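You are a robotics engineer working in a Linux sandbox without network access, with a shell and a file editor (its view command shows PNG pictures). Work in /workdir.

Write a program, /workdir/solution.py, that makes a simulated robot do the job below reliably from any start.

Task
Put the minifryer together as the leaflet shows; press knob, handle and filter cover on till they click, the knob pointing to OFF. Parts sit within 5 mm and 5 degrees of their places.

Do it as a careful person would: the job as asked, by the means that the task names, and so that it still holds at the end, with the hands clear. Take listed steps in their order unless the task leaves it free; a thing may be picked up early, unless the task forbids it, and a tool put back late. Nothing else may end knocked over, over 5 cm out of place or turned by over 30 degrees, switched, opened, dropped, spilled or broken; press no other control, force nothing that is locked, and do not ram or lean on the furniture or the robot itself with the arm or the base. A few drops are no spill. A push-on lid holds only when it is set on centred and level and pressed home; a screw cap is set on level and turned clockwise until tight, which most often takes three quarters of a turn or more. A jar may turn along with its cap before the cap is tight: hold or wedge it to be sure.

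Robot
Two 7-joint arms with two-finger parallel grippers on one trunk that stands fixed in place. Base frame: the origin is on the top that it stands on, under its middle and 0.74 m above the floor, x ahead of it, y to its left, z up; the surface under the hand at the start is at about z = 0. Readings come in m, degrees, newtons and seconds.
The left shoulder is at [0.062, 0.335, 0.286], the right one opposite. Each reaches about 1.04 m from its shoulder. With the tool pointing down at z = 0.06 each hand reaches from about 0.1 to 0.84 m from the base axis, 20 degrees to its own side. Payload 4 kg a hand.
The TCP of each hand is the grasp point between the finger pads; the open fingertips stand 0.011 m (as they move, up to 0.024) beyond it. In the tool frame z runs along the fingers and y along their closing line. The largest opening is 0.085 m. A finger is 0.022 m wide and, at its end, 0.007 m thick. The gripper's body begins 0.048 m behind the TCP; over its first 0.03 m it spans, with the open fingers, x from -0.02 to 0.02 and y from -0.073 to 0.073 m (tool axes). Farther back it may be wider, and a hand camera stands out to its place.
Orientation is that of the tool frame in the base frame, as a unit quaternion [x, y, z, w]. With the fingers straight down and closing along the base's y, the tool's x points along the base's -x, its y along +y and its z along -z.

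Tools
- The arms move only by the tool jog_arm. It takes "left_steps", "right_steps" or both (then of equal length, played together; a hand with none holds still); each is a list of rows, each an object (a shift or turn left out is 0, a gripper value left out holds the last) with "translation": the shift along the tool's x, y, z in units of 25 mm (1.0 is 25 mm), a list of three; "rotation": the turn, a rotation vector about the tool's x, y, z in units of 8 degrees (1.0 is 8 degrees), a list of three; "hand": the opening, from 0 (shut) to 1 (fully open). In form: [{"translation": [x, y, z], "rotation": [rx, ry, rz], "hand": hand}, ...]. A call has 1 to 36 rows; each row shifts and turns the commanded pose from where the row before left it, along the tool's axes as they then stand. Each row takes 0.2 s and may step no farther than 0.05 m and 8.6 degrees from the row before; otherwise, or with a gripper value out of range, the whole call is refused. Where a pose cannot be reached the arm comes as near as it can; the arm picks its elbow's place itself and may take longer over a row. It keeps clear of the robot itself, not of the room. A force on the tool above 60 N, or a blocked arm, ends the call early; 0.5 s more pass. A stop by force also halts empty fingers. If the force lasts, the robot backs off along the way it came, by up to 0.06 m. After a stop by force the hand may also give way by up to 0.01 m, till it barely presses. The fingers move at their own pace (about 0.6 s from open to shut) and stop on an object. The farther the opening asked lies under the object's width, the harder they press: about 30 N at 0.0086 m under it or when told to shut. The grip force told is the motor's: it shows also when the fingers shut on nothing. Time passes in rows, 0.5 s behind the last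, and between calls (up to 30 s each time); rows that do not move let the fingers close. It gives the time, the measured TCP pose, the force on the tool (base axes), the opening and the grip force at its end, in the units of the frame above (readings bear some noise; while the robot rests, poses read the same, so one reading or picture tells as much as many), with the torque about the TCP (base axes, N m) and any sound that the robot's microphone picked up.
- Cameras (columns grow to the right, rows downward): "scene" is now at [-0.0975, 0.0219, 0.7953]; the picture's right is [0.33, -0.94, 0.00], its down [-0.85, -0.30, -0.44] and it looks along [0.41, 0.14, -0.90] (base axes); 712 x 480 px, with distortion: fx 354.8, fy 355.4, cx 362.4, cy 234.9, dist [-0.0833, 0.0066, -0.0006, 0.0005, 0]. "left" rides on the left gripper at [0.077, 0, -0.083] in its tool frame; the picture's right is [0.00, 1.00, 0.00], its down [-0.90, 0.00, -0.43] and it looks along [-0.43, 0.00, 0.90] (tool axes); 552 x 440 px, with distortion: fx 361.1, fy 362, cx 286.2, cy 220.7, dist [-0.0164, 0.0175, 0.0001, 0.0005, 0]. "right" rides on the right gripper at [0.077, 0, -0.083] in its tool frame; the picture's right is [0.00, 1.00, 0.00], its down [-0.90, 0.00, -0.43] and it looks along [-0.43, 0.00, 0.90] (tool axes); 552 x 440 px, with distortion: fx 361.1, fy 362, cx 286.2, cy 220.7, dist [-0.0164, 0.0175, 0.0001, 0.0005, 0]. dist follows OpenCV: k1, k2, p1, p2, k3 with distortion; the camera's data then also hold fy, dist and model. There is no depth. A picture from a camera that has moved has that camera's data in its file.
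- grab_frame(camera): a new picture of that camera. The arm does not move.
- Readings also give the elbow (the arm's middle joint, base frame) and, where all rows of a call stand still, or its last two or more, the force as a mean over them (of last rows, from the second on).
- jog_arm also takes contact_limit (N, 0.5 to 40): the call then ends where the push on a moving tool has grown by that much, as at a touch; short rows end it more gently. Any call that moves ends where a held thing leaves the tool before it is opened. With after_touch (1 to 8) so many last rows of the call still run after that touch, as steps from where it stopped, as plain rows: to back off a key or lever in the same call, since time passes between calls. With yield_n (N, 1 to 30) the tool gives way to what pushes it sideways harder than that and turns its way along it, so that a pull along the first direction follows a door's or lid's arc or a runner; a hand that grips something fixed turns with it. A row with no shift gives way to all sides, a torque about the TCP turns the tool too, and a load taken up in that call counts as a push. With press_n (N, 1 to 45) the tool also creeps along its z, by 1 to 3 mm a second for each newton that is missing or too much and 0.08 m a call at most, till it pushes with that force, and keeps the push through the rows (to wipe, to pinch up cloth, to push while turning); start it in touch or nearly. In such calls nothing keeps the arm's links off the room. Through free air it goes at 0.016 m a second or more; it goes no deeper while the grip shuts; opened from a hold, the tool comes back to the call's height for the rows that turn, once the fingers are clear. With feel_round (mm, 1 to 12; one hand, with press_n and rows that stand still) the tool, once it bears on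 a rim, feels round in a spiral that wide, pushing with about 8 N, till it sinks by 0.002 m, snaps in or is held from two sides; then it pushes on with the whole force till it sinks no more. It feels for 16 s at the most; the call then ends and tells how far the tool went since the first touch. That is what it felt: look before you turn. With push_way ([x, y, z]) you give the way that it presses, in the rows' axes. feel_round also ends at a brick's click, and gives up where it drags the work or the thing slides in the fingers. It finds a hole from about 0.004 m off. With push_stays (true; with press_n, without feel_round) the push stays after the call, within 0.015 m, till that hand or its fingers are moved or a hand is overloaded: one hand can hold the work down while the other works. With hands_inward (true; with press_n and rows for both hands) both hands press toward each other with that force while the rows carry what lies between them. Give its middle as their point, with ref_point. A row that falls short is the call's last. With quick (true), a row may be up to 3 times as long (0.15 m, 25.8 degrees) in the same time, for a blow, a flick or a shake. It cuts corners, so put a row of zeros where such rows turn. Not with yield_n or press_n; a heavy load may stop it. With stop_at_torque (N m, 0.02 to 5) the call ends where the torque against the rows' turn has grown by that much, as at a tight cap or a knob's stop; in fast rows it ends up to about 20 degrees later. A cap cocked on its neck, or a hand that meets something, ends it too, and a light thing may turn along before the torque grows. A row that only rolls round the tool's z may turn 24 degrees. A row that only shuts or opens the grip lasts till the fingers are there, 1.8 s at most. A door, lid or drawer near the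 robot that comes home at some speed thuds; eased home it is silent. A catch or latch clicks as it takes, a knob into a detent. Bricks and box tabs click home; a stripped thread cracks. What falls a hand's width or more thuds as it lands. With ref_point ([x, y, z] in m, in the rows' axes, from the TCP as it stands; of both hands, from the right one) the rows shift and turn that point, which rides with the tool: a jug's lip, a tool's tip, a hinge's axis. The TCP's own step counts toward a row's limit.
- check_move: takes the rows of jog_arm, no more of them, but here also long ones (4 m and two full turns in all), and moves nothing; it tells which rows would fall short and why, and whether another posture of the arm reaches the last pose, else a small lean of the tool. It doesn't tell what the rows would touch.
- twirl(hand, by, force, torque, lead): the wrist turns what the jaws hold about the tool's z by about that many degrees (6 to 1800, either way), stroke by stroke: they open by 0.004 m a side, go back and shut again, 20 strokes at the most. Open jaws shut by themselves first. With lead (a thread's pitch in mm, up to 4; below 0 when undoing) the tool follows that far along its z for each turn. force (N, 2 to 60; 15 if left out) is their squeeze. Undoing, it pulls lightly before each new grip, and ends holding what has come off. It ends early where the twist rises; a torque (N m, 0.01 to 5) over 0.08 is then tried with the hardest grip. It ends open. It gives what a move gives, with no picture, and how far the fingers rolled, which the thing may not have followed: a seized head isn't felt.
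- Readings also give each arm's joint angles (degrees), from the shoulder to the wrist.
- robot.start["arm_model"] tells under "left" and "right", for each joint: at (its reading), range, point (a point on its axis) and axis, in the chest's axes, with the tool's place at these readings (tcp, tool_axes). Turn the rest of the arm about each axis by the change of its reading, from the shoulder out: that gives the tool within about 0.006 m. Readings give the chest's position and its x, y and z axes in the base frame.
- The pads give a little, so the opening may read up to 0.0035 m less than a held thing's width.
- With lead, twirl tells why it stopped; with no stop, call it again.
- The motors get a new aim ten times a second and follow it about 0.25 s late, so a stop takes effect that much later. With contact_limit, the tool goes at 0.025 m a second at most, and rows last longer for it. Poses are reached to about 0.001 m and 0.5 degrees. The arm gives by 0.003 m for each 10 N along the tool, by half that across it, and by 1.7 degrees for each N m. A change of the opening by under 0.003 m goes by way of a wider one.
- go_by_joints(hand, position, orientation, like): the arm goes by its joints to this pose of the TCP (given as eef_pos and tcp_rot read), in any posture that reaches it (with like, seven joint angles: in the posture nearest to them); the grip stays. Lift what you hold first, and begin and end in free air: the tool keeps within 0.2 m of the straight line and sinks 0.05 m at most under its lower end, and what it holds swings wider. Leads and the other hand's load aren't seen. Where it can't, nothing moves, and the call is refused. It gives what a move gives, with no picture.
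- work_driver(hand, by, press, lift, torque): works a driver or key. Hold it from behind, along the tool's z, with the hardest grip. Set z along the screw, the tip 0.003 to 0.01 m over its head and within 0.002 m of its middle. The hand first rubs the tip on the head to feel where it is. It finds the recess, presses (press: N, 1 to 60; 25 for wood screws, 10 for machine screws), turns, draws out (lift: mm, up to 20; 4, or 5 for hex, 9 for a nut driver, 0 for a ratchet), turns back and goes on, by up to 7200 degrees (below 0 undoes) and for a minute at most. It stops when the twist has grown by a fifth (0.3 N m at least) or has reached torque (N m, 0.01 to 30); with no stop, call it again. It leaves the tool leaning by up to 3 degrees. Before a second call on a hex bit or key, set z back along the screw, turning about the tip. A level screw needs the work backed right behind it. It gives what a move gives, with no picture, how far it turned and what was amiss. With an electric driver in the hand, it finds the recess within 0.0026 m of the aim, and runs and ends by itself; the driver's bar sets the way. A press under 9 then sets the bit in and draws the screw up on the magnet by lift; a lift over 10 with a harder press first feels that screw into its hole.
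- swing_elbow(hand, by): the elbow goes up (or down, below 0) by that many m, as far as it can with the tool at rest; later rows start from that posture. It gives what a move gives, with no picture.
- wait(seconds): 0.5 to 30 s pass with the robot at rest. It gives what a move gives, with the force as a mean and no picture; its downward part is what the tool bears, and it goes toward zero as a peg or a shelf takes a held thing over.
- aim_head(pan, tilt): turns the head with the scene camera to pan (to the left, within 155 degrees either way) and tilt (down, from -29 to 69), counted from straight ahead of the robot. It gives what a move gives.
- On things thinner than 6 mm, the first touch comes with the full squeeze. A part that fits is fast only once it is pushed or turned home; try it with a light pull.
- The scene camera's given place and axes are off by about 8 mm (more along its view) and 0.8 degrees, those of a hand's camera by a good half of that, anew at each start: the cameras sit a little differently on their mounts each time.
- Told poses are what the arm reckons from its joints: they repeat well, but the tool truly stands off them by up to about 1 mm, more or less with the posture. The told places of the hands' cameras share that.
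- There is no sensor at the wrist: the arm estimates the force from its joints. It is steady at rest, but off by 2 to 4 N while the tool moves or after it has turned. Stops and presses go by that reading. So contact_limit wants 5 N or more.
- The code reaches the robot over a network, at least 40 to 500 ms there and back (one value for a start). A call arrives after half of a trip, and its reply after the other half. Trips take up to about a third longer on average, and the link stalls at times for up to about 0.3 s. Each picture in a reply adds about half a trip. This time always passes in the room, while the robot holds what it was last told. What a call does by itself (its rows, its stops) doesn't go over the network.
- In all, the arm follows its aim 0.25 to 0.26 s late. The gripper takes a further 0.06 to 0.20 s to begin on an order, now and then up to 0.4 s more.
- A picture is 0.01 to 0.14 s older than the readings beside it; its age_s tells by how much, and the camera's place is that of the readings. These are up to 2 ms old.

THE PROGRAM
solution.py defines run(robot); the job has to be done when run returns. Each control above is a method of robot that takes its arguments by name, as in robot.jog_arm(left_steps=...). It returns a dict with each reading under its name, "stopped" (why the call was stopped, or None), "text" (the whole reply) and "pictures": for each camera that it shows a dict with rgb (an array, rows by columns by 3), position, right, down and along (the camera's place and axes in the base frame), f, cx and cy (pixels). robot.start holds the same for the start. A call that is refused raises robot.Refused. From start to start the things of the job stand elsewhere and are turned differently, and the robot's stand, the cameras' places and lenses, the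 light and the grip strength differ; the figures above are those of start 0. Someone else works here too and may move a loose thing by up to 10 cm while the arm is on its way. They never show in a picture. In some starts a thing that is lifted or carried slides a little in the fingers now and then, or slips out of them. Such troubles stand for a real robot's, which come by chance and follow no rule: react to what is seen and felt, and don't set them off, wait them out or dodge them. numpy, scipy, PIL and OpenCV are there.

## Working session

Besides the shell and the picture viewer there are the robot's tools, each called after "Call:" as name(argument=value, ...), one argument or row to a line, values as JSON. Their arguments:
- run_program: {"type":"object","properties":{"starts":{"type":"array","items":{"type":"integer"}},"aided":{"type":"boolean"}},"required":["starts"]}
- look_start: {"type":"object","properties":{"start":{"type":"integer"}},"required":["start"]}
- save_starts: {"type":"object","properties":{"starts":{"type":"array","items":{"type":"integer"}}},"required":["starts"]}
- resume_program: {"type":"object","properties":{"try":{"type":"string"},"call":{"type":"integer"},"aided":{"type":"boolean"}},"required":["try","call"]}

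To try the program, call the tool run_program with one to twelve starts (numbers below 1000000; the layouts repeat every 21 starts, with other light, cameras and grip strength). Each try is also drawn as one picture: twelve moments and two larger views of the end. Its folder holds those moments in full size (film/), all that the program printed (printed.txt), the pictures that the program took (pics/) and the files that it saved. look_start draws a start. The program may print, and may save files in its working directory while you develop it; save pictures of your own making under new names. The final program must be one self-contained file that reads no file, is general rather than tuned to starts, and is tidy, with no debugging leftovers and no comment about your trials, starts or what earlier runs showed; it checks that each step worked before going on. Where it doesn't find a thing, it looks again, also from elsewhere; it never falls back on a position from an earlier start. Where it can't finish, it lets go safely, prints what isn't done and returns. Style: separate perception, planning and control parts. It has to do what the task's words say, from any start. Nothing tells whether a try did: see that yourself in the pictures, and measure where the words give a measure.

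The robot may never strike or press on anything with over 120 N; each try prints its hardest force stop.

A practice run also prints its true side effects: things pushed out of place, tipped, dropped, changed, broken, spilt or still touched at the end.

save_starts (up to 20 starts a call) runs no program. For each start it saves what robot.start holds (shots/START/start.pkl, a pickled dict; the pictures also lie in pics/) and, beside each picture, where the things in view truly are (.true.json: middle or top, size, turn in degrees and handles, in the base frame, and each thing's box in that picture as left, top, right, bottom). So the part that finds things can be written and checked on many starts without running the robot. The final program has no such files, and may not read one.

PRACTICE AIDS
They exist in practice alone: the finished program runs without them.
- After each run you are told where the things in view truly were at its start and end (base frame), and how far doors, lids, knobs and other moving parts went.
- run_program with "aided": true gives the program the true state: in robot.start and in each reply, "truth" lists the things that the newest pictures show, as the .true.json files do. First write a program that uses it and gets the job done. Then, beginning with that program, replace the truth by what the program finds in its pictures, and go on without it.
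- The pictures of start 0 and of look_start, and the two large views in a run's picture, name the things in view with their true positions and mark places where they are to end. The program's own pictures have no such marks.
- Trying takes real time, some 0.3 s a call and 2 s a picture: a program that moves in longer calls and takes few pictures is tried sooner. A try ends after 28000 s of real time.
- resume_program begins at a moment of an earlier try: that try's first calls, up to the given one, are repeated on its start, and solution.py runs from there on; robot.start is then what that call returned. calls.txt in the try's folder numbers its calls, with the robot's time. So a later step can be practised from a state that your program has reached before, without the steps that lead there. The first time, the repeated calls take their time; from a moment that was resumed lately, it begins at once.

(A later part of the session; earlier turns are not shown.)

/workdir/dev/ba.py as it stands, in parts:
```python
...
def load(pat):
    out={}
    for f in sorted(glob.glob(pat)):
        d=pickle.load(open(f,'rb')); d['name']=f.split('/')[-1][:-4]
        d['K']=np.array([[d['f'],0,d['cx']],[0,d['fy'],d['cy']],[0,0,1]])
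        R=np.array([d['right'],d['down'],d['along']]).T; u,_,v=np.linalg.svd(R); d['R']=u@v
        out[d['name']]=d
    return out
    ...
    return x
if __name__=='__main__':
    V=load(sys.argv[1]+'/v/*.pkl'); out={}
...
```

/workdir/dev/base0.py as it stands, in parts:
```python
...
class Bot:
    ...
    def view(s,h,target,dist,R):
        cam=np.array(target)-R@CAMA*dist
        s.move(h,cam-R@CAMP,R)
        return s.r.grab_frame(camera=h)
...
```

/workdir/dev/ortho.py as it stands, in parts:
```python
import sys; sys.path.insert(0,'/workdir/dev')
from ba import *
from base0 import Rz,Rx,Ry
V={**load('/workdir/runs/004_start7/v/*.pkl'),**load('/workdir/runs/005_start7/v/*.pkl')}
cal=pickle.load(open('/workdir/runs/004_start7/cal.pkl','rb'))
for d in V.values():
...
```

```bash
mkdir -p /workdir/src; cd /workdir; cat > src/00_geometry.py <<'E'
"""Assembles the minifryer in the leaflet's order.

The file has five parts: geometry, models, perception, planning and control.
Poses are 4 x 4 matrices in metres; the models are drawn in millimetres.
"""
import itertools
from dataclasses import dataclass, field

import cv2
import numpy as np
from scipy import fft
from scipy.optimize import least_squares
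from scipy.spatial.transform import Rotation

# ======================================================================
# Geometry
# ======================================================================

MM = 0.001
X, Y, Z = np.eye(3)


def unit(v):
    return v / np.maximum(np.linalg.norm(v, axis=-1, keepdims=True), 1e-12)


def dot(a, b):
    return np.einsum("...i,...i->...", a, b)


def pose(rotation=np.eye(3), position=(0, 0, 0)):
    result = np.eye(4)
    result[:3, :3] = rotation
    result[:3, 3] = position
    return result


def shift(x=0.0, y=0.0, z=0.0):
    return pose(position=(x, y, z))


def turn(axis, degrees):
    return pose(Rotation.from_rotvec(np.radians(degrees) * np.asarray(axis, float)).as_matrix())


def inverse(frame):
    return pose(frame[:3, :3].T, -frame[:3, :3].T @ frame[:3, 3])


def apply(frame, points):
    return np.asarray(points) @ frame[:3, :3].T + frame[:3, 3]


def nudge(step):
    """The pose that shifts by step[:3] and turns by the rotation vector step[3:6]."""
    return pose(Rotation.from_rotvec(step[3:6]).as_matrix(), step[:3])


def step_between(a, b):
    """The step for which a @ nudge(step) is b."""
    change = inverse(a) @ b
    return np.r_[change[:3, 3], Rotation.from_matrix(change[:3, :3]).as_rotvec()]


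def gap(a, b):
    """The distance (m) and the angle (degrees) between two poses."""
    step = step_between(a, b)
    return np.linalg.norm(step[:3]), np.degrees(np.linalg.norm(step[3:]))


def yaw_of(frame):
    return np.degrees(np.arctan2(frame[1, 0] - frame[0, 1], frame[0, 0] + frame[1, 1]))


def tilt_of(frame):
    return np.degrees(np.arccos(np.clip(frame[2, 2], -1, 1)))


def wrap(degrees):
    return (degrees + 180) % 360 - 180


def level(frame):
    return shift(*frame[:3, 3]) @ turn(Z, yaw_of(frame))


def box_corners(boxes):
    """The eight corners of each box; a box is a pair of lowest and highest corner."""
    picks = np.array(list(itertools.product((0, 1), repeat=3)))
    return np.asarray(boxes)[:, picks, np.arange(3)]


def box_distance(points, boxes):
    """The signed distance from each point to the nearest of the boxes."""
    outside = np.maximum(boxes[:, 0] - points[:, None], points[:, None] - boxes[:, 1])
    distance = np.linalg.norm(np.maximum(outside, 0), axis=2) + np.minimum(outside.max(axis=2), 0)
    return distance.min(axis=1)


def rays_blocked(eye, points, boxes):
    """For each point and box, whether the box lies between the eye and the point."""
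    rays = points - eye
    scale = 1 / np.where(np.abs(rays) < 1e-9, 1e-9, rays)[:, None]
    low, high = (boxes[:, 0] - eye) * scale, (boxes[:, 1] - eye) * scale
    enter, leave = np.minimum(low, high).max(axis=2), np.maximum(low, high).min(axis=2)
    reach = 1 - 0.8 * MM / np.linalg.norm(rays, axis=1, keepdims=True)
    return (enter < leave) & (enter < reach) & (leave > 0)


E
cat > src/10_shape.py <<'E'
# ======================================================================
# Models
# ======================================================================

ANY, DARK, LIGHT, RED, PALE = range(5)  # how the inside of an edge differs from its outside
OUTLINE, CREASE, PAINT, WIRE = range(4)  # why an edge shows


def rounded_rectangle(xs, ys, corner, spacing):
    """Points along a rounded rectangle at z = 0, and their outward normals."""
    centres = np.array([[xs[1] - corner, ys[1] - corner, 0], [xs[0] + corner, ys[1] - corner, 0],
                        [xs[0] + corner, ys[0] + corner, 0], [xs[1] - corner, ys[0] + corner, 0]])
    points, normals = [], []
    for side in range(4):
        a, b = centres[side], centres[(side + 1) % 4]
        count = round(corner * np.pi / 2 / spacing)
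        places = [(a, side + (i + 0.5) / count) for i in range(count)]
        count = round(np.linalg.norm(b - a) / spacing)
        places += [(a + (b - a) * (i + 0.5) / count, side + 1) for i in range(count)]
        for centre, quarters in places:
            normals.append(np.cos(quarters * np.pi / 2) * X + np.sin(quarters * np.pi / 2) * Y)
            points.append(centre + corner * normals[-1])
    return np.array(points), np.array(normals)


class Shape:
    """A rigid thing: samples of the edges that show in pictures, and boxes that fill it.

    An edge is a strip of a cylinder (of radius 0 if it is sharp) between two faces.
    """

    def __init__(self, spacing):
        self.spacing = spacing
        self.edges = {}
        self.boxes = np.zeros((0, 2, 3))
        self.opaque = np.zeros(0, bool)

    def box(self, xs, ys, zs, opaque=True):
        self.boxes = np.concatenate([self.boxes, [np.sort([xs, ys, zs]).T * MM]])
        self.opaque = np.append(self.opaque, opaque)
        return len(self.boxes) - 1

    def add(self, points, tangent, face_a, face_b, radius, kind, look, owner=-1):
        count = len(points)
        vectors = dict(point=points * MM, tangent=tangent, face_a=face_a, face_b=face_b)
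        scalars = dict(radius=radius * MM, kind=kind, look=look, owner=owner)
        new = {key: np.broadcast_to(value, (count, 3)) for key, value in vectors.items()}
        new.update({key: np.full(count, value) for key, value in scalars.items()})
        self.edges = {key: np.concatenate([self.edges.get(key, value[:0]), value]) for key, value in new.items()}

    def line(self, a, b, face_a, face_b, radius, kind, look, owner=-1):
        a, b = np.array(a, float), np.array(b, float)
        count = max(1, round(np.linalg.norm(b - a) / self.spacing))
        points = a + np.outer((np.arange(count) + 0.5) / count, b - a)
        self.add(points, unit(b - a), face_a, face_b, radius, kind, look, owner)

    def ring(self, xs, ys, z, corner, kind, look, radius=0, up=1, out=1, owner=-1):
        """A level edge round a rounded rectangle; out = -1 makes it the rim of a hole."""
        points, normals = rounded_rectangle(xs, ys, corner, self.spacing)
        points = points - out * radius * normals + (z - up * radius) * Z
        self.add(points, np.cross(Z, normals), up * Z, out * normals, radius, kind, look, owner)

    def block(self, xs, ys, zs, look, radius=0, corner=0, kind=OUTLINE, solid=True, ends=(-1, 1)):
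        """An upright prism with its edges rounded by radius and its corners by corner."""
        corner = max(corner, radius)
        inset = 0.3 * corner * np.array([1, -1])
        owner = self.box(xs + inset, ys + inset, zs) if solid else -1
        for up in ends:
            self.ring(xs, ys, zs[up > 0], corner, kind, look, radius, up, owner=owner)
        for sx, sy in itertools.product((-1, 1), repeat=2):
            x, y = xs[sx > 0] - sx * corner, ys[sy > 0] - sy * corner
            self.line((x, y, zs[0] + radius), (x, y, zs[1] - radius), sx * X, sy * Y, corner, OUTLINE, look, owner)

    def walls(self, xs, ys, zs, thickness, opaque=True):
        for end, inward in ((0, thickness), (1, -thickness)):
            self.box((xs[end], xs[end] + inward), ys, zs, opaque)
            self.box(xs, (ys[end], ys[end] + inward), zs, opaque)

    def spot(self, x, y, z, radius, look):
        self.ring(span(radius, x), span(radius, y), z, radius, PAINT, look)

    def wire(self, corners, radius, bend):
        """A bent rod, whose bends take up the length bend on each side of a corner."""
        corners = np.array(corners, float)
        for a, b in zip(corners, corners[1:]):
            along = unit(b - a) * bend
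            owner = self.box(*np.c_[np.minimum(a, b) - radius, np.maximum(a, b) + radius], opaque=False)
            self.line(a + along, b - along, Z, Z, radius, WIRE, ANY, owner)
            self.line(b - along, a + along, Z, Z, radius, WIRE, ANY, owner)

    def hoop(self, xs, ys, z, corner, radius):
        points, normals = rounded_rectangle(xs, ys, corner, self.spacing)
        for side in (-1, 1):
            self.add(points + z * Z, side * np.cross(Z, normals), Z, Z, radius, WIRE, ANY)

    @property
    def bounds(self):
        return np.array([self.boxes[:, 0].min(axis=0), self.boxes[:, 1].max(axis=0)])

    def contours(self, eye):
        """Each edge sample as seen from eye: its point, outward direction, look and whether it shows."""
        edges = self.edges
        kind, face_a, face_b = edges["kind"], edges["face_a"], edges["face_b"]
        sight = unit(eye - edges["point"])
        facing_a, facing_b = dot(face_a, sight), dot(face_b, sight)
        outward = unit(np.cross(edges["tangent"], sight))
        away = np.where((kind == PAINT)[:, None], face_b, face_a + face_b)
        outward[(kind != WIRE) & (dot(outward, away) < 0)] *= -1
        outline = (kind <= CREASE) & (facing_a * facing_b < 0)
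        crease = (kind == CREASE) & (np.minimum(facing_a, facing_b) > 0.2)
        shows = outline | crease | (kind == WIRE) | ((kind == PAINT) & (facing_a > 0.2))
        shows &= np.abs(dot(edges["tangent"], sight)) < 0.95
        bulge = np.where(crease[:, None], unit(away), outward)
        points = edges["point"] + edges["radius"][:, None] * bulge
        return points, outward, np.where(crease, ANY, edges["look"]), shows


def span(half, centre=0):
    return np.array([centre - half, centre + half])


E
cat > src/11_parts.py <<'E'
# Every part stands on z = 0 of its own frame. In the finished fryer all frames are
# parallel, with +y toward the control head and -x toward its OFF mark.

def housing_shape():
    shape = Shape(5)
    shape.hoop(span(81.0), span(86.0), 118.0, 15.0, 2.0)
    shape.block(span(82.0), span(87.0), (8, 116), ANY, corner=16.0, solid=False, ends=())
    shape.walls(span(81), span(86), (8, 115), 2)
    shape.block(span(86.0), span(91.0), (0, 8.0), DARK, radius=3.0)
    shape.block(span(19.0), (-128.0, -88), (100.0, 124.0), DARK, radius=2.0)
    socket = span(35.0), (87, 137.0), (15.0, 99.0)
    shape.block(*socket, DARK, solid=False)
    shape.walls(*socket, 3)
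    return shape


def pan_shape():
    shape = Shape(5)
    flange = span(84.0), span(89.0), (97.0, 100.0)
    shape.block(*flange, DARK, corner=22.0, solid=False)
    shape.ring(span(73.0), span(78.0), flange[2][1], 11.0, CREASE, ANY, out=-1)
    shape.block(span(76.0), span(81.0), (0, 96), DARK, radius=2.0, corner=14.0, solid=False, ends=(-1,))
    shape.walls(span(78), span(83), (97, 99), 4)
    for side in (-1, 1):
        shape.box(span(1, side * 75), span(70), (0, 97))
        shape.box(span(66), span(1, side * 80), (0, 97))
        shape.box(span(4, side * 79), span(72), (97, 99))
        shape.box(span(68), span(4, side * 84), (97, 99))
        for end in (-1, 1):
            shape.box(span(3, side * 69), span(3, end * 74), (0, 97))
    shape.box(span(71), span(76), (0, 3))
    return shape


def head_shape():
    shape = Shape(4)
    waist, top = 70.0, 147.0
    shape.block(span(48.0), span(23.0), (waist, top), DARK, radius=4.0)
    shape.block(span(29.0), span(18.0, 0.0), (0, waist), DARK, radius=2.0, ends=(-1,))
    riser, back, arm, floor = 20.0, -43.0, 98.0, 3.0
    wide, narrow, tip = 55.0, 19.0, -173.0
    half = [(riser, -20, arm), (riser, back, arm), (riser, back, floor), (wide, -65.0, floor),
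            (wide, tip, floor), (narrow, tip, floor), (narrow, -86.0, floor)]
    shape.wire(half + [(-x, y, z) for x, y, z in reversed(half)], 3.3, 8)
    shape.spacing = 2
    shaft = 3.0
    shape.block(span(shaft), span(shaft), (top, 155.0), ANY, corner=shaft, ends=(1,))
    shape.spot(40.0, -11.0, top + 0.5, 3.0, RED)
    return shape


def knob_shape():
    shape = Shape(2)
    disc, waist, top = 16.0, 10.0, 22.0
    shape.block(span(disc), span(disc), (0, waist), RED, radius=1.0, corner=disc)
    shape.block(span(15.0), span(6.0), (waist, top), RED, radius=1.5, ends=(1,))
    shape.ring((-14.0, -2.0), span(1.2), top + 0.1, 0, PAINT, PALE)
    return shape


def basket_shape():
    shape = Shape(4)
    shape.hoop(span(63.5), span(63.5), 58.0, 12.0, 1.6)
    shape.walls(span(64), span(64), (0, 60), 4, opaque=False)
    shape.box(span(60), span(60), (0, 2), opaque=False)
    shape.spacing = 2
    strap, root, tip, under, deck = span(11.0), -62.0, -121.0, 89.0, 91.0
    shape.block(strap, (root - 2.0, root), (64, under), ANY, ends=())
    shape.block(strap, (tip, root), (under, deck), ANY)
    shape.block(span(7.0), span(5.0, -109.0), (deck, 103.0), ANY, radius=1.5, ends=(1,))
    return shape


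def handle_shape():
    shape = Shape(3)
    top = 17.5
    shape.block(span(13.0), (-85.0, 12.0), (0, top), DARK, radius=2.0)
    shape.spacing = 2
    shape.spot(0, 0, top + 0.5, 7.5, RED)
    return shape


def lid_shape():
    shape = Shape(5)
    deck = 26.0
    shape.block(span(84.0), span(89.0), (8.0, deck), ANY, kind=CREASE)
    shape.spacing = 3
    shape.block(span(40.0), span(8.0, -8.0), (deck, 52.0), DARK, radius=3.0, ends=(1,))
    shape.ring(span(50.0), (-76.0, -30.0), deck + 0.5, 0, PAINT, DARK)
    vent, wide, deep, wall, mouth, top = 53.0, 33.0, 23.0, 3.0, 12.0, 35.0
    for sx in (-1, 1):
        owner = shape.box((sx * wide, sx * (wide - wall)), span(deep, vent), (deck, top))
        for z, up in ((deck, -Z), (top, Z)):
            for x, y, out in ((wide, deep, sx * X), (wide - wall, deep - wall, -sx * X)):
                shape.line((sx * x, vent - y, z), (sx * x, vent + y, z), up, out, 0, OUTLINE, DARK, owner)
        for sy in (-1, 1):
            owner = shape.box((sx * mouth, sx * wide), (vent + sy * deep, vent + sy * (deep - wall)), (deck, top))
            for z, up in ((deck, -Z), (top, Z)):
                for x, y, out in ((wide, deep, sy * Y), (wide - wall, deep - wall, -sy * Y)):
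                    ends = (sx * mouth, vent + sy * y, z), (sx * x, vent + sy * y, z)
                    shape.line(*ends, up, out, 0, OUTLINE, DARK, owner)
    for slot in range(-5, 6, 2):
        shape.ring(span(2.4, slot * 4.2), span(14.4, vent), deck + 0.2, 2, PAINT, DARK)
    return shape


def filter_shape():
    shape = Shape(2)
    shape.block(span(28.5), span(18.5), (0, 9.0), ANY, kind=CREASE)
    return shape


def cover_shape():
    shape = Shape(3)
    top = 13.0
    shape.block(span(36.0), span(26.0), (11, top), ANY, kind=CREASE, ends=(1,))
    shape.block(span(36.0), span(26.0), (0, 11), ANY, corner=3.0, ends=(-1,))
    for slot in range(-5, 6, 2):
        shape.ring(span(2.4, slot * 4.2), span(14.4), top + 0.2, 2, PAINT, DARK)
    return shape


E
cat > src/12_gripper.py <<'E'
CAMERA_MOUNT = pose(np.array([[0, -0.9026, -0.4305], [1, 0, 0], [0, -0.4305, 0.9026]]), (0.077, 0, -0.083))
FULL_OPENING = 0.085


def fingertip(opening):
    """How far the fingertips stand beyond the TCP at this opening."""
    return np.sqrt(0.0575 ** 2 - (opening / 2 - 0.0057) ** 2) - 0.033


def gripper_boxes(opening):
    """Boxes that hold the hand, in the tool frame. The first two are the finger pads."""
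    half, tip = opening / 2 / MM, fingertip(opening) / MM
    knuckle = 62 + half / 7
    finger = [(span(11), (half, half + 7), (tip - 38, tip)),
              (span(8), (half + 7, half + 13), (tip - 38, tip - 5)),
              (span(19), (half + 3, half + 20), (tip - 54, tip - 37)),
              (span(14), (half + 18, half + 31), (tip - 56, tip - 43))]
    for share in (0.25, 0.5, 0.75, 1):
        outer = half + 31 + share * (knuckle - half - 31)
        inner = (half + 3) * (1 - share)
        finger.append((span(19), (inner, max(outer + 3, half + 26)), (tip - 62 - 36 * share, tip - 46 - 34 * share)))
    hand = Shape(1)
    for xs, ys, zs in finger:
        for side in (-1, 1):
            hand.box(xs, side * np.array(ys), zs)
    hand.box(span(20), span(30), (-100, -48))
    hand.box(span(38), span(38), (-160, -95))
    hand.box((-56, -30), span(18), (-122, -82))
    hand.box((66, 102), span(13), (-114, -79))
    hand.box((38, 70), span(5), (-126, -100))
    hand.box((38, 82), span(46), (-175, -138))
    return hand.boxes


E
cat > src/20_view.py <<'E'
# ======================================================================
# Perception
# ======================================================================

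# Rows: brightness, redness and blueness from red, green and blue.
CHANNELS = np.float32([[0.3, 0.5, 0.2], [0.8, -0.6, -0.2], [-0.4, -0.2, 0.6]])


class View:
    """A picture with its camera's pose, its lens and its gradients."""

    def __init__(self, picture, hand=None, opening=FULL_OPENING):
        self.rgb = np.ascontiguousarray(picture["rgb"], np.uint8)
        self.hand, self.opening = hand, opening
        self.focal = np.array([picture["f"], picture.get("fy", picture["f"])])
        self.centre = np.array([picture["cx"], picture["cy"]])
        self.distortion = np.array(picture.get("dist", np.zeros(5)), float)
        axes = np.array([picture["right"], picture["down"], picture["along"]]).T
        self.told = pose(Rotation.from_matrix(axes).as_matrix(), picture["position"])
        self.tool = self.told @ inverse(CAMERA_MOUNT)
        self.colours = cv2.GaussianBlur(self.rgb.astype(np.float32) @ CHANNELS.T, (0, 0), 0.7)
        self.slopes = [cv2.Scharr(self.colours, -1, *order, scale=1 / 32) for order in ((1, 0), (0, 1))]
        self.grain = max(0.25, float(np.median(np.abs(self.slopes[0][..., 0]))))
        self.correct(np.eye(4))

    def correct(self, mount_error):
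        """Takes the camera's true seat into account and masks out the hand's own fingers."""
        self.pose = self.told @ mount_error
        self.free = np.full(self.rgb.shape[:2], 255, np.uint8)
        if self.hand:
            for corners in box_corners(gripper_boxes(self.opening)[:-5]):
                pixels, depth = self.project(apply(self.tool, corners))
                if depth.min() > 0.005:
                    cv2.fillConvexPoly(self.free, cv2.convexHull(np.round(pixels).astype(np.int32)), 0)
        self.free = cv2.erode(self.free, np.ones((7, 7), np.uint8), borderValue=0)

    def project(self, points):
        """The pixels and depths of points given in the base frame."""
        local = (points - self.pose[:3, 3]) @ self.pose[:3, :3]
        flat = local[..., :2] / np.maximum(local[..., 2:], 1e-3)
        x, y = flat[..., 0], flat[..., 1]
        k1, k2, p1, p2, _ = self.distortion
        r2 = np.minimum(x * x + y * y, 2.0)
        radial = 1 + k1 * r2 + k2 * r2 * r2
        near = r2 < 2.0
        bent = np.stack([x * radial + near * (2 * p1 * x * y + p2 * (r2 + 2 * x * x)),
                         y * radial + near * (2 * p2 * x * y + p1 * (r2 + 2 * y * y))], axis=-1)
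        return bent * self.focal + self.centre, local[..., 2]

    def rays(self, pixels):
        """The directions of pixels in the camera's frame."""
        lens = np.array([[self.focal[0], 0, self.centre[0]], [0, self.focal[1], self.centre[1]], [0, 0, 1]])
        flat = cv2.undistortPoints(np.array(pixels, float).reshape(-1, 1, 2), lens, self.distortion)[:, 0]
        return np.c_[flat, np.ones(len(flat))]

    def sees(self, points):
        pixels, depth = self.project(points)
        return (sample(self.free, pixels) == 255) & (depth > 0.02)


def sample(image, pixels):
    """The image's values at an array of pixels; zero outside it."""
    grid = np.clip(pixels, -9, 30000).astype(np.float32)
    if grid.size == 0:
        return np.zeros(pixels.shape[:-1] + image.shape[2:], image.dtype)
    values = cv2.remap(image, grid if grid.ndim == 3 else grid[None], None, cv2.INTER_LINEAR)
    return values.reshape(pixels.shape[:-1] + image.shape[2:])


class Trace:
    """The edges that a shape at a given pose should show in one view.

    others lists the (shape, pose) pairs that may hide it.
    """

    def __init__(self, view, shape, frame, others=()):
        self.view = view
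        eye = apply(inverse(frame), view.pose[:3, 3])
        points, outward, look, shows = shape.contours(eye)
        index = np.flatnonzero(shows)
        hidden = rays_blocked(eye, points[index], shape.boxes) & shape.opaque
        hidden &= shape.edges["owner"][index, None] != np.arange(len(shape.boxes))
        index = index[~hidden.any(axis=1)]
        self.unhidden = len(index)
        index = index[view.sees(apply(frame, points[index]))]
        for other, place in others:
            into = inverse(place) @ frame
            ends = apply(into, eye), apply(into, points[index])
            if rays_blocked(*ends, other.bounds[None]).any():
                index = index[~rays_blocked(*ends, other.boxes[other.opaque]).any(axis=1)]
        self.index, self.points, self.look = index, points[index], look[index]
        self.pixels = view.project(apply(frame, self.points))[0]
        moved = view.project(apply(frame, self.points[:, None] + 1e-5 * np.eye(3)))[0]
        flow = (moved - self.pixels[:, None]) / 1e-5
        along = np.einsum("nij,ni->nj", flow, shape.edges["tangent"][index])
        self.normals = unit(along[:, ::-1] * (1, -1))
        self.normals[dot(np.einsum("nij,ni->nj", flow, outward[index]), self.normals) < 0] *= -1
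        push = np.einsum("nij,nj->ni", flow, self.normals)
        self.jacobian = np.c_[push, np.cross(self.points, push)]

    def search(self, reach, keep=4):
        """The offsets (pixels) and qualities (0 to 1) of the best matching edges across each sample."""
        offsets = np.arange(-reach - 1, reach + 2, 1.0)
        pixels = self.pixels[:, None] + offsets[:, None] * self.normals[:, None]
        slope_x, slope_y = (sample(slope, pixels) for slope in self.view.slopes)
        nx, ny = self.normals.T[:, :, None, None]
        across, along = slope_x * nx + slope_y * ny, slope_y * nx - slope_x * ny
        look = self.look[:, None]
        strength = np.choose(look, [np.linalg.norm(across, axis=2), across[..., 0], -across[..., 0],
                                    -across[..., 1], across[..., 1]])
        skew = np.choose(look, [np.linalg.norm(along, axis=2)] + 2 * [along[..., 0]] + 2 * [along[..., 1]])
        before, peak, after = strength[:, :-2], strength[:, 1:-1], strength[:, 2:]
        valid = (peak > before) & (peak >= after) & (peak > 2.5 * self.view.grain)
        valid &= (np.abs(skew[:, 1:-1]) < 0.6 * peak) & (sample(self.view.free, pixels[:, 1:-1]) == 255)
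        place = offsets[1:-1] + 0.5 * (before - after) / np.minimum(before - 2 * peak + after, -1e-6)
        peak = np.where(valid, peak, 0)
        floor = 2 * self.view.grain + 0.01 * sample(self.view.colours, pixels[:, 1:-1])[..., 0]
        quality = peak ** 2 / (peak ** 2 + floor ** 2) * np.sqrt(peak / (peak.max(axis=1, keepdims=True) + 1e-6))
        best = np.argsort(-quality, axis=1)[:, :keep]
        return np.take_along_axis(place, best, axis=1), np.take_along_axis(quality, best, axis=1)


def match(places, qualities, expected, blur):
    """For each sample, the likeliest edge offset near the expected one, and the trust in it."""
    weights = qualities * np.exp(-0.5 * ((places - expected[:, None]) / blur) ** 2)
    total = weights.sum(axis=1)
    return dot(weights, places) / (total + 1e-9), total / (total + 0.15)


E
cat > dev/lib.py <<'E'
import glob,pickle,sys,os,re,time
def source(maxn='99'):
    return ''.join(open(f).read() for f in sorted(glob.glob('/workdir/src/*.py')) if os.path.basename(f)[:2]<=maxn)
for _f in sorted(glob.glob('/workdir/src/*.py')): exec(compile(open(_f).read(),_f,'exec'))
np.set_printoptions(suppress=True,linewidth=200)
def loadv(pat):
    out={}
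    for f in sorted(glob.glob(pat)):
        d=pickle.load(open(f,'rb')); v=View(d,d['hand'] if d['hand']!='scene' else None,d['width'] or 0); v.name=f.split('/')[-1][:-4]; v.d={k:x for k,x in d.items() if k!='rgb'}; out[v.name]=v
    return out
def draw(view,traces,scale=2,crop=True,gam=0.7,size=None,label=''):
    im=(255*(view.rgb[:,:,::-1]/255)**gam).astype('u1')
    px=np.concatenate([t.pixels for t in traces]) if traces else np.zeros((0,2))
    lo=np.array([0,0]);hi=np.array(im.shape[1::-1])
    if crop and len(px): lo=np.maximum(px.min(0)-15,0).astype(int);hi=np.minimum(px.max(0)+15,hi).astype(int)
    if size: scale=size/max(hi-lo)
    im=cv2.resize(im[lo[1]:hi[1],lo[0]:hi[0]],None,fx=scale,fy=scale,interpolation=cv2.INTER_CUBIC)
    for t in traces:
        if not len(t.index): continue
        o,w=match(*t.search(3),np.zeros(len(t.index)),0.8)
        for p,k in zip(t.pixels,w):
            cv2.circle(im,tuple(np.round(((p-lo+.5)*scale-.5)*8).astype(int).tolist()),8,(0,255,0) if k>.5 else (255,0,255),-1,cv2.LINE_AA,3)
    if view.hand: im=im[::-1,::-1].copy()
    cv2.putText(im,label or getattr(view,'name',''),(2,11),0,.4,(0,255,255))
    return im
def sheet(f,ims,cols):
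    rr=[]
    for k in range(0,len(ims),cols):
        r=ims[k:k+cols];H=max(i.shape[0] for i in r); rr.append(np.hstack([cv2.copyMakeBorder(i,0,H-i.shape[0],0,2,0) for i in r]))
    W=max(i.shape[1] for i in rr); cv2.imwrite(f,np.vstack([cv2.copyMakeBorder(i,0,2,0,W-i.shape[1],0) for i in rr]))
E
cat > dev/dims.py <<'E'
# joint fit of model dimensions (float literals of src/11_parts.py), part poses, camera mounts, per-view errors
import sys; sys.path.insert(0,'/workdir/dev')
from lib import *
import scipy.sparse as sp
SRC='/workdir/src/11_parts.py'
class Model:
    def __init__(s,name):
        s.name=name; s.src=re.search(r'def %s_shape.*?return shape\n'%name,open(SRC).read(),re.S).group(0)
        s.parts=re.split(r'(?<![\w.])(-?\d+\.\d+)',s.src); s.x=np.array([float(v) for v in s.parts[1::2]]); s.x0=s.x.copy()
    def text(s,x,fmt='%.6f'):
        p=list(s.parts); p[1::2]=[fmt%v if not isinstance(v,str) else v for v in x]; return ''.join(p)
    def build(s,x):
        g=dict(globals()); exec(s.text(x),g); return g[s.name+'_shape']()
def solve(models,inst,mounts,sched,prior=2.0,vsig=(0.0004,0.0008)):
    # inst: list of dict(name,T,views,z,sig); views have .key (mount key)
    views={id(v):v for i in inst for v in i['views']}
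    for v in views.values():
        if not hasattr(v,'err'): v.err=np.zeros(6)
    col={};n=0
    for k,m in models.items(): col[k]=n;n+=len(m.x)
    for j in range(len(inst)): col['i',j]=n;n+=6
    for k in mounts: col['m',k]=n;n+=6
    for k in views: col['v',k]=n;n+=6
    for reach,blur,free in sched:
        for v in views.values(): v.correct(nudge(mounts[v.key])@nudge(v.err))
        H=np.zeros((n,n));g=np.zeros(n);stat={}
        sh={k:m.build(m.x) for k,m in models.items()};ds={}
        for k,m in models.items():
            ds[k]=[]
            for j in range(len(m.x)):
                for e in (1e-3,-1e-3):
                    s2=m.build(m.x+e*np.eye(len(m.x))[j])
                    if len(s2.edges['kind'])==len(sh[k].edges['kind']): break
                else: s2=sh[k]
                ds[k].append((s2,e))
        for j,i in enumerate(inst):
            k=i['name']
            for v in i['views']:
                t=Trace(v,sh[k],i['T'],[(sh[o['name']],o['T']) for o in inst if o is not i and o['scene']==i['scene']])
                if len(t.index)<5: continue
                o,w=match(*t.search(reach),np.zeros(len(t.index)),blur)
                eye=apply(inverse(i['T']),v.pose[:3,3])
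                Jd=np.array([dot(s2.contours(eye)[0][t.index]-t.points,t.jacobian[:,:3])/e for s2,e in ds[k]]).T
                Jd=np.where(abs(Jd)>100,0,Jd)
                C=inverse(v.pose)@i['T']; pc=apply(C,t.points); push=t.jacobian[:,:3]@C[:3,:3].T; Jc=-np.c_[push,np.cross(pc,push)]
                J=np.c_[Jd*free,t.jacobian,Jc,Jc]; c=np.r_[col[k]+np.arange(Jd.shape[1]),col['i',j]+np.arange(6),col['m',v.key]+np.arange(6),col['v',id(v)]+np.arange(6)]
                H[np.ix_(c,c)]+=J.T@(J*w[:,None]);g[c]+=J.T@(w*o)
                stat.setdefault(k,[]).append(np.c_[o,w])
        def pri(c,val,sig):
            c=c+np.arange(len(val));H[c,c]+=1/np.square(sig);g[c]-=val/np.square(sig)
        for k,m in models.items(): pri(col[k],m.x-m.x0,prior)
        for j,i in enumerate(inst): pri(col['i',j],step_between(i['T0'],i['T']),i['sig'])
        for k in mounts: pri(col['m',k],mounts[k],np.array([.01]*3+[.02]*3))
        for k,v in views.items(): pri(col['v',k],v.err,np.repeat(vsig,3))
        d=np.linalg.solve(H,g)
        for k,m in models.items(): m.x=m.x+d[col[k]:col[k]+len(m.x)]
        for j,i in enumerate(inst): i['T']=i['T']@nudge(d[col['i',j]:][:6])
        for k in mounts: mounts[k]=mounts[k]+d[col['m',k]:][:6]
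        for k,v in views.items(): v.err=v.err+d[col['v',k]:][:6]
    sd=np.sqrt(np.diag(np.linalg.inv(H)))
    for k,m in models.items():
        m.sd=sd[col[k]:col[k]+len(m.x)]
        if k in stat: a=np.concatenate(stat[k]); print(k,len(a),'inl',(a[:,1]>.5).mean().round(2),'rms',np.sqrt((a[:,0]**2*a[:,1]).sum()/a[:,1].sum()).round(2))
    for k in mounts: print(k,(mounts[k][:3]*1e3).round(2),np.degrees(mounts[k][3:]).round(3))
    e=np.array([v.err for v in views.values()]).std(0); print('view err',(e[:3]*1e3).round(2),np.degrees(e[3:]).round(3))
    for v in views.values(): v.correct(nudge(mounts[v.key])@nudge(v.err))
def write(models):
    s=open(SRC).read()
    for m in models.values(): s=s.replace(m.src,m.text(m.x,'%.1f'))
    open(SRC,'w').write(s)
if __name__=='__main__':
    V={**loadv('/workdir/runs/004_start7/v/*.pkl')}
    for p in ('handle','cover','knob'): V.update(loadv(f'/workdir/runs/005_start7/v/{p}*.pkl'))
    for v in V.values(): v.key=v.hand
    mounts={k:x[:6] for k,x in pickle.load(open('/workdir/runs/004_start7/cal.pkl','rb')).items()}
    POSE={'housing':([.392,.118,0],-95,-4.5),'pan':([.239,.54,.008],109,0),'head':([.489,-.317,.008],12,76.5),'basket':([.447,.386,.008],-176,28.5),'lid':([.435,-.101,.008],-90,0),'filter':([.29,-.041,.008],164,0),'knob':([.355,-.331,.008],97,0),'handle':([.202,.34,.008],168,36.5),'cover':([.159,.043,0],163,0)}
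    models={k:Model(k) for k in POSE};inst=[]
    for k,(p,y,o) in POSE.items():
        T=shift(*p)@turn(Z,y)@shift(0,o*MM,0)
        ex={'handle':('pan','housing'),'knob':('head',),'lid':('filter','housing'),'cover':('filter',),'filter':('lid',)}.get(k,())
        inst.append(dict(name=k,T=T,T0=T,scene=0,views=[v for n,v in V.items() if n.startswith((k,)+ex)],sig=np.array([.001,.001,.0002,.002,.002,.01])))
    solve(models,inst,mounts,[(8,4,0),(6,3,0),(6,2.5,1),(5,2,1),(4,1.5,1),(4,1.2,1),(3,1,1),(3,.8,1),(3,.8,1)])
    for k,m in models.items(): print(k,' '.join('%.1f>%.1f(%.1f)'%a for a in zip(m.x0,m.x,m.sd)))
    for i in inst:
        s=step_between(i['T0'],i['T']);print(i['name'],(s[:3]*1e3).round(1),np.degrees(s[3:]).round(2))
    sh={k:m.build(m.x) for k,m in models.items()}
    ims={i['name']:[draw(v,[Trace(v,sh[i['name']],i['T'])],size=400) for v in i['views'] if v.name.startswith(i['name'])] for i in inst}
    sheet('/tmp/a.png',sum([ims[k][:3]+ims[k][-1:] for k in ('housing','pan','head','basket')],[]),4)
    sheet('/tmp/b.png',sum([ims[k][:3]+ims[k][-1:] for k in ('lid','filter','knob','handle','cover')],[]),4)
    pickle.dump(mounts,open('/workdir/dev/mounts7.pkl','wb'))
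    if 'w' in sys.argv: write(models)
E
time python3 dev/dims.py
```

```text
Traceback (most recent call last):
  File "/workdir/dev/dims.py", line 82, in <module>
    solve(models,inst,mounts,[(8,4,0),(6,3,0),(6,2.5,1),(5,2,1),(4,1.5,1),(4,1.2,1),(3,1,1),(3,.8,1),(3,.8,1)])
    ~~~~~^^^^^^^^^^^^^^^^^^^^^^^^^^^^^^^^^^^^^^^^^^^^^^^^^^^^^^^^^^^^^^^^^^^^^^^^^^^^^^^^^^^^^^^^^^^^^^^^^^^^^^
  File "/workdir/dev/dims.py", line 27, in solve
    sh={k:m.build(m.x) for k,m in models.items()};ds={}
          ~~~~~~~^^^^^
  File "/workdir/dev/dims.py", line 13, in build
    g=dict(globals()); exec(s.text(x),g); return g[s.name+'_shape']()
                                                 ~~~~~~~~~~~~~~~~~~^^
  File "<string>", line 4, in housing_shape
  File "/workdir/src/10_shape.py", line 72, in block
    self.line((x, y, zs[0] + radius), (x, y, zs[1] - radius), sx * X, sy * Y, corner, OUTLINE, look, owner)
    ~~~~~~~~~^^^^^^^^^^^^^^^^^^^^^^^^^^^^^^^^^^^^^^^^^^^^^^^^^^^^^^^^^^^^^^^^^^^^^^^^^^^^^^^^^^^^^^^^^^^^^^
  File "/workdir/src/10_shape.py", line 52, in line
    a, b = np.array(a, float), np.array(b, float)
           ~~~~~~~~^^^^^^^^^^
ValueError: setting an array element with a sequence. The requested array has an inhomogeneous shape after 1 dimensions. The detected shape was (3,) + inhomogeneous part.

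real	0m3.008s
user	0m1.450s
sys	0m0.952s
```

```bash
cd /workdir; sed -i 's/zs\[up > 0\]/zs[max(up, 0)]/; s/xs\[sx > 0\]/xs[max(sx, 0)]/; s/ys\[sy > 0\]/ys[max(sy, 0)]/' src/10_shape.py; time python3 dev/dims.py
```

```text
housing 2624 inl 0.86 rms 0.66
pan 1697 inl 0.94 rms 0.21
head 2809 inl 0.91 rms 0.53
basket 2447 inl 0.84 rms 0.64
lid 6640 inl 0.94 rms 0.36
filter 1657 inl 0.96 rms 0.26
knob 921 inl 0.92 rms 0.39
handle 1288 inl 0.97 rms 0.37
cover 1608 inl 0.96 rms 0.28
left [ 1.18 -0.43  3.89] [ 0.478  0.533 -0.69 ]
right [-4.7  -1.58 -4.93] [ 0.193  0.452 -0.2  ]
view err [0.32 0.29 0.32] [0.021 0.019 0.023]
housing 81.0>81.6(0.1) 86.0>86.3(0.1) 118.0>117.0(0.2) 15.0>13.2(0.2) 2.0>1.6(0.0) 82.0>79.1(0.7) 87.0>89.9(0.2) 16.0>17.1(1.5) 86.0>87.3(0.2) 91.0>91.1(0.2) 8.0>12.0(1.4) 3.0>10.1(0.6) 19.0>19.9(0.1) -128.0>-127.8(0.2) 100.0>97.6(0.5) 124.0>123.3(0.4) 2.0>3.9(0.6) 35.0>34.5(0.1) 137.0>136.3(0.1) 15.0>5.7(1.1) 99.0>99.0(0.3)
pan 84.0>83.8(0.1) 89.0>88.8(0.1) 97.0>98.3(0.4) 100.0>99.6(0.3) 22.0>21.9(0.2) 73.0>72.8(0.1) 78.0>77.8(0.1) 11.0>11.2(0.3) 76.0>73.8(0.3) 81.0>77.6(0.7) 2.0>3.4(1.6) 14.0>15.0(1.4)
head 70.0>71.7(0.4) 147.0>145.8(0.3) 48.0>49.5(0.1) 23.0>22.8(0.1) 4.0>5.2(0.4) 29.0>28.8(0.3) 18.0>17.7(0.2) 0.0>-0.6(0.2) 2.0>1.2(0.7) 20.0>20.0(0.1) -43.0>-45.6(0.1) 98.0>98.5(0.4) 3.0>4.9(0.3) 55.0>54.3(0.1) 19.0>19.6(0.1) -173.0>-173.1(0.2) -65.0>-64.4(0.3) -86.0>-86.3(0.2) 3.3>2.3(0.0) 3.0>2.9(0.1) 155.0>153.8(0.4) 40.0>40.3(0.2) -11.0>-11.3(0.2) 0.5>0.4(0.3) 3.0>2.8(0.1)
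basket 63.5>62.9(0.1) 63.5>63.1(0.1) 58.0>59.8(0.4) 12.0>11.5(0.2) 1.6>1.0(0.0) 11.0>10.7(0.1) -62.0>-62.8(0.1) -121.0>-121.8(0.2) 89.0>89.1(0.4) 91.0>91.1(0.4) 2.0>2.2(0.2) 7.0>7.1(0.2) 5.0>5.2(0.2) -109.0>-108.2(0.2) 103.0>103.4(0.5) 1.5>2.5(0.6)
lid 26.0>25.7(0.2) 84.0>83.3(0.1) 89.0>88.1(0.1) 8.0>6.6(0.3) 40.0>39.8(0.1) 8.0>7.8(0.1) -8.0>-7.9(0.1) 52.0>52.1(0.3) 3.0>4.6(0.4) 50.0>49.9(0.1) -76.0>-75.7(0.1) -30.0>-30.0(0.1) 0.5>0.8(0.1) 53.0>52.0(0.1) 33.0>32.8(0.1) 23.0>22.9(0.1) 3.0>2.6(0.1) 12.0>12.0(2.0) 35.0>35.1(0.3) 2.4>2.3(0.0) 4.2>4.2(0.0) 14.4>14.1(0.1) 0.2>0.6(0.1)
filter 28.5>28.3(0.0) 18.5>18.2(0.0) 9.0>8.4(0.1)
knob 16.0>15.9(0.1) 10.0>10.6(0.6) 22.0>22.5(0.4) 1.0>1.6(0.5) 15.0>14.9(0.1) 6.0>5.9(0.1) 1.5>2.6(0.4) -14.0>-13.4(0.2) -2.0>-1.7(0.2) 1.2>1.4(0.1) 0.1>-0.3(0.3)
handle 17.5>17.8(0.3) 13.0>12.6(0.1) -85.0>-84.5(0.2) 12.0>11.6(0.1) 2.0>2.7(0.3) 0.5>0.7(0.2) 7.5>7.1(0.1)
cover 13.0>12.7(0.2) 36.0>36.1(0.1) 26.0>26.0(0.1) 36.0>36.2(0.1) 26.0>26.1(0.1) 3.0>3.4(0.3) 2.4>2.5(0.0) 4.2>4.2(0.0) 14.4>14.4(0.1) 0.2>0.8(0.1)
housing [-1.2  0.1  0.1] [-0.06  0.59 -0.07]
pan [-0.1  0.3  0. ] [-0.03  0.01  0.25]
head [1.2 0.6 0.2] [-0.04  0.03 -0.07]
basket [-0.3  0.6  0. ] [-0.05  0.17 -0.04]
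lid [-0.8  0.2 -0. ] [0.16 0.07 0.11]
filter [-0.3 -0.4  0.1] [-0.06 -0.04 -0.28]
knob [ 0.5 -0.7 -0. ] [ 0.05 -0.01  0.17]
handle [-0.1  0.2 -0. ] [ 0.05 -0.09 -0.21]
cover [-0.1 -0.6 -0.2] [-0.06  0.09  0.05]
real	0m23.265s
user	0m18.384s
sys	0m0.818s
```

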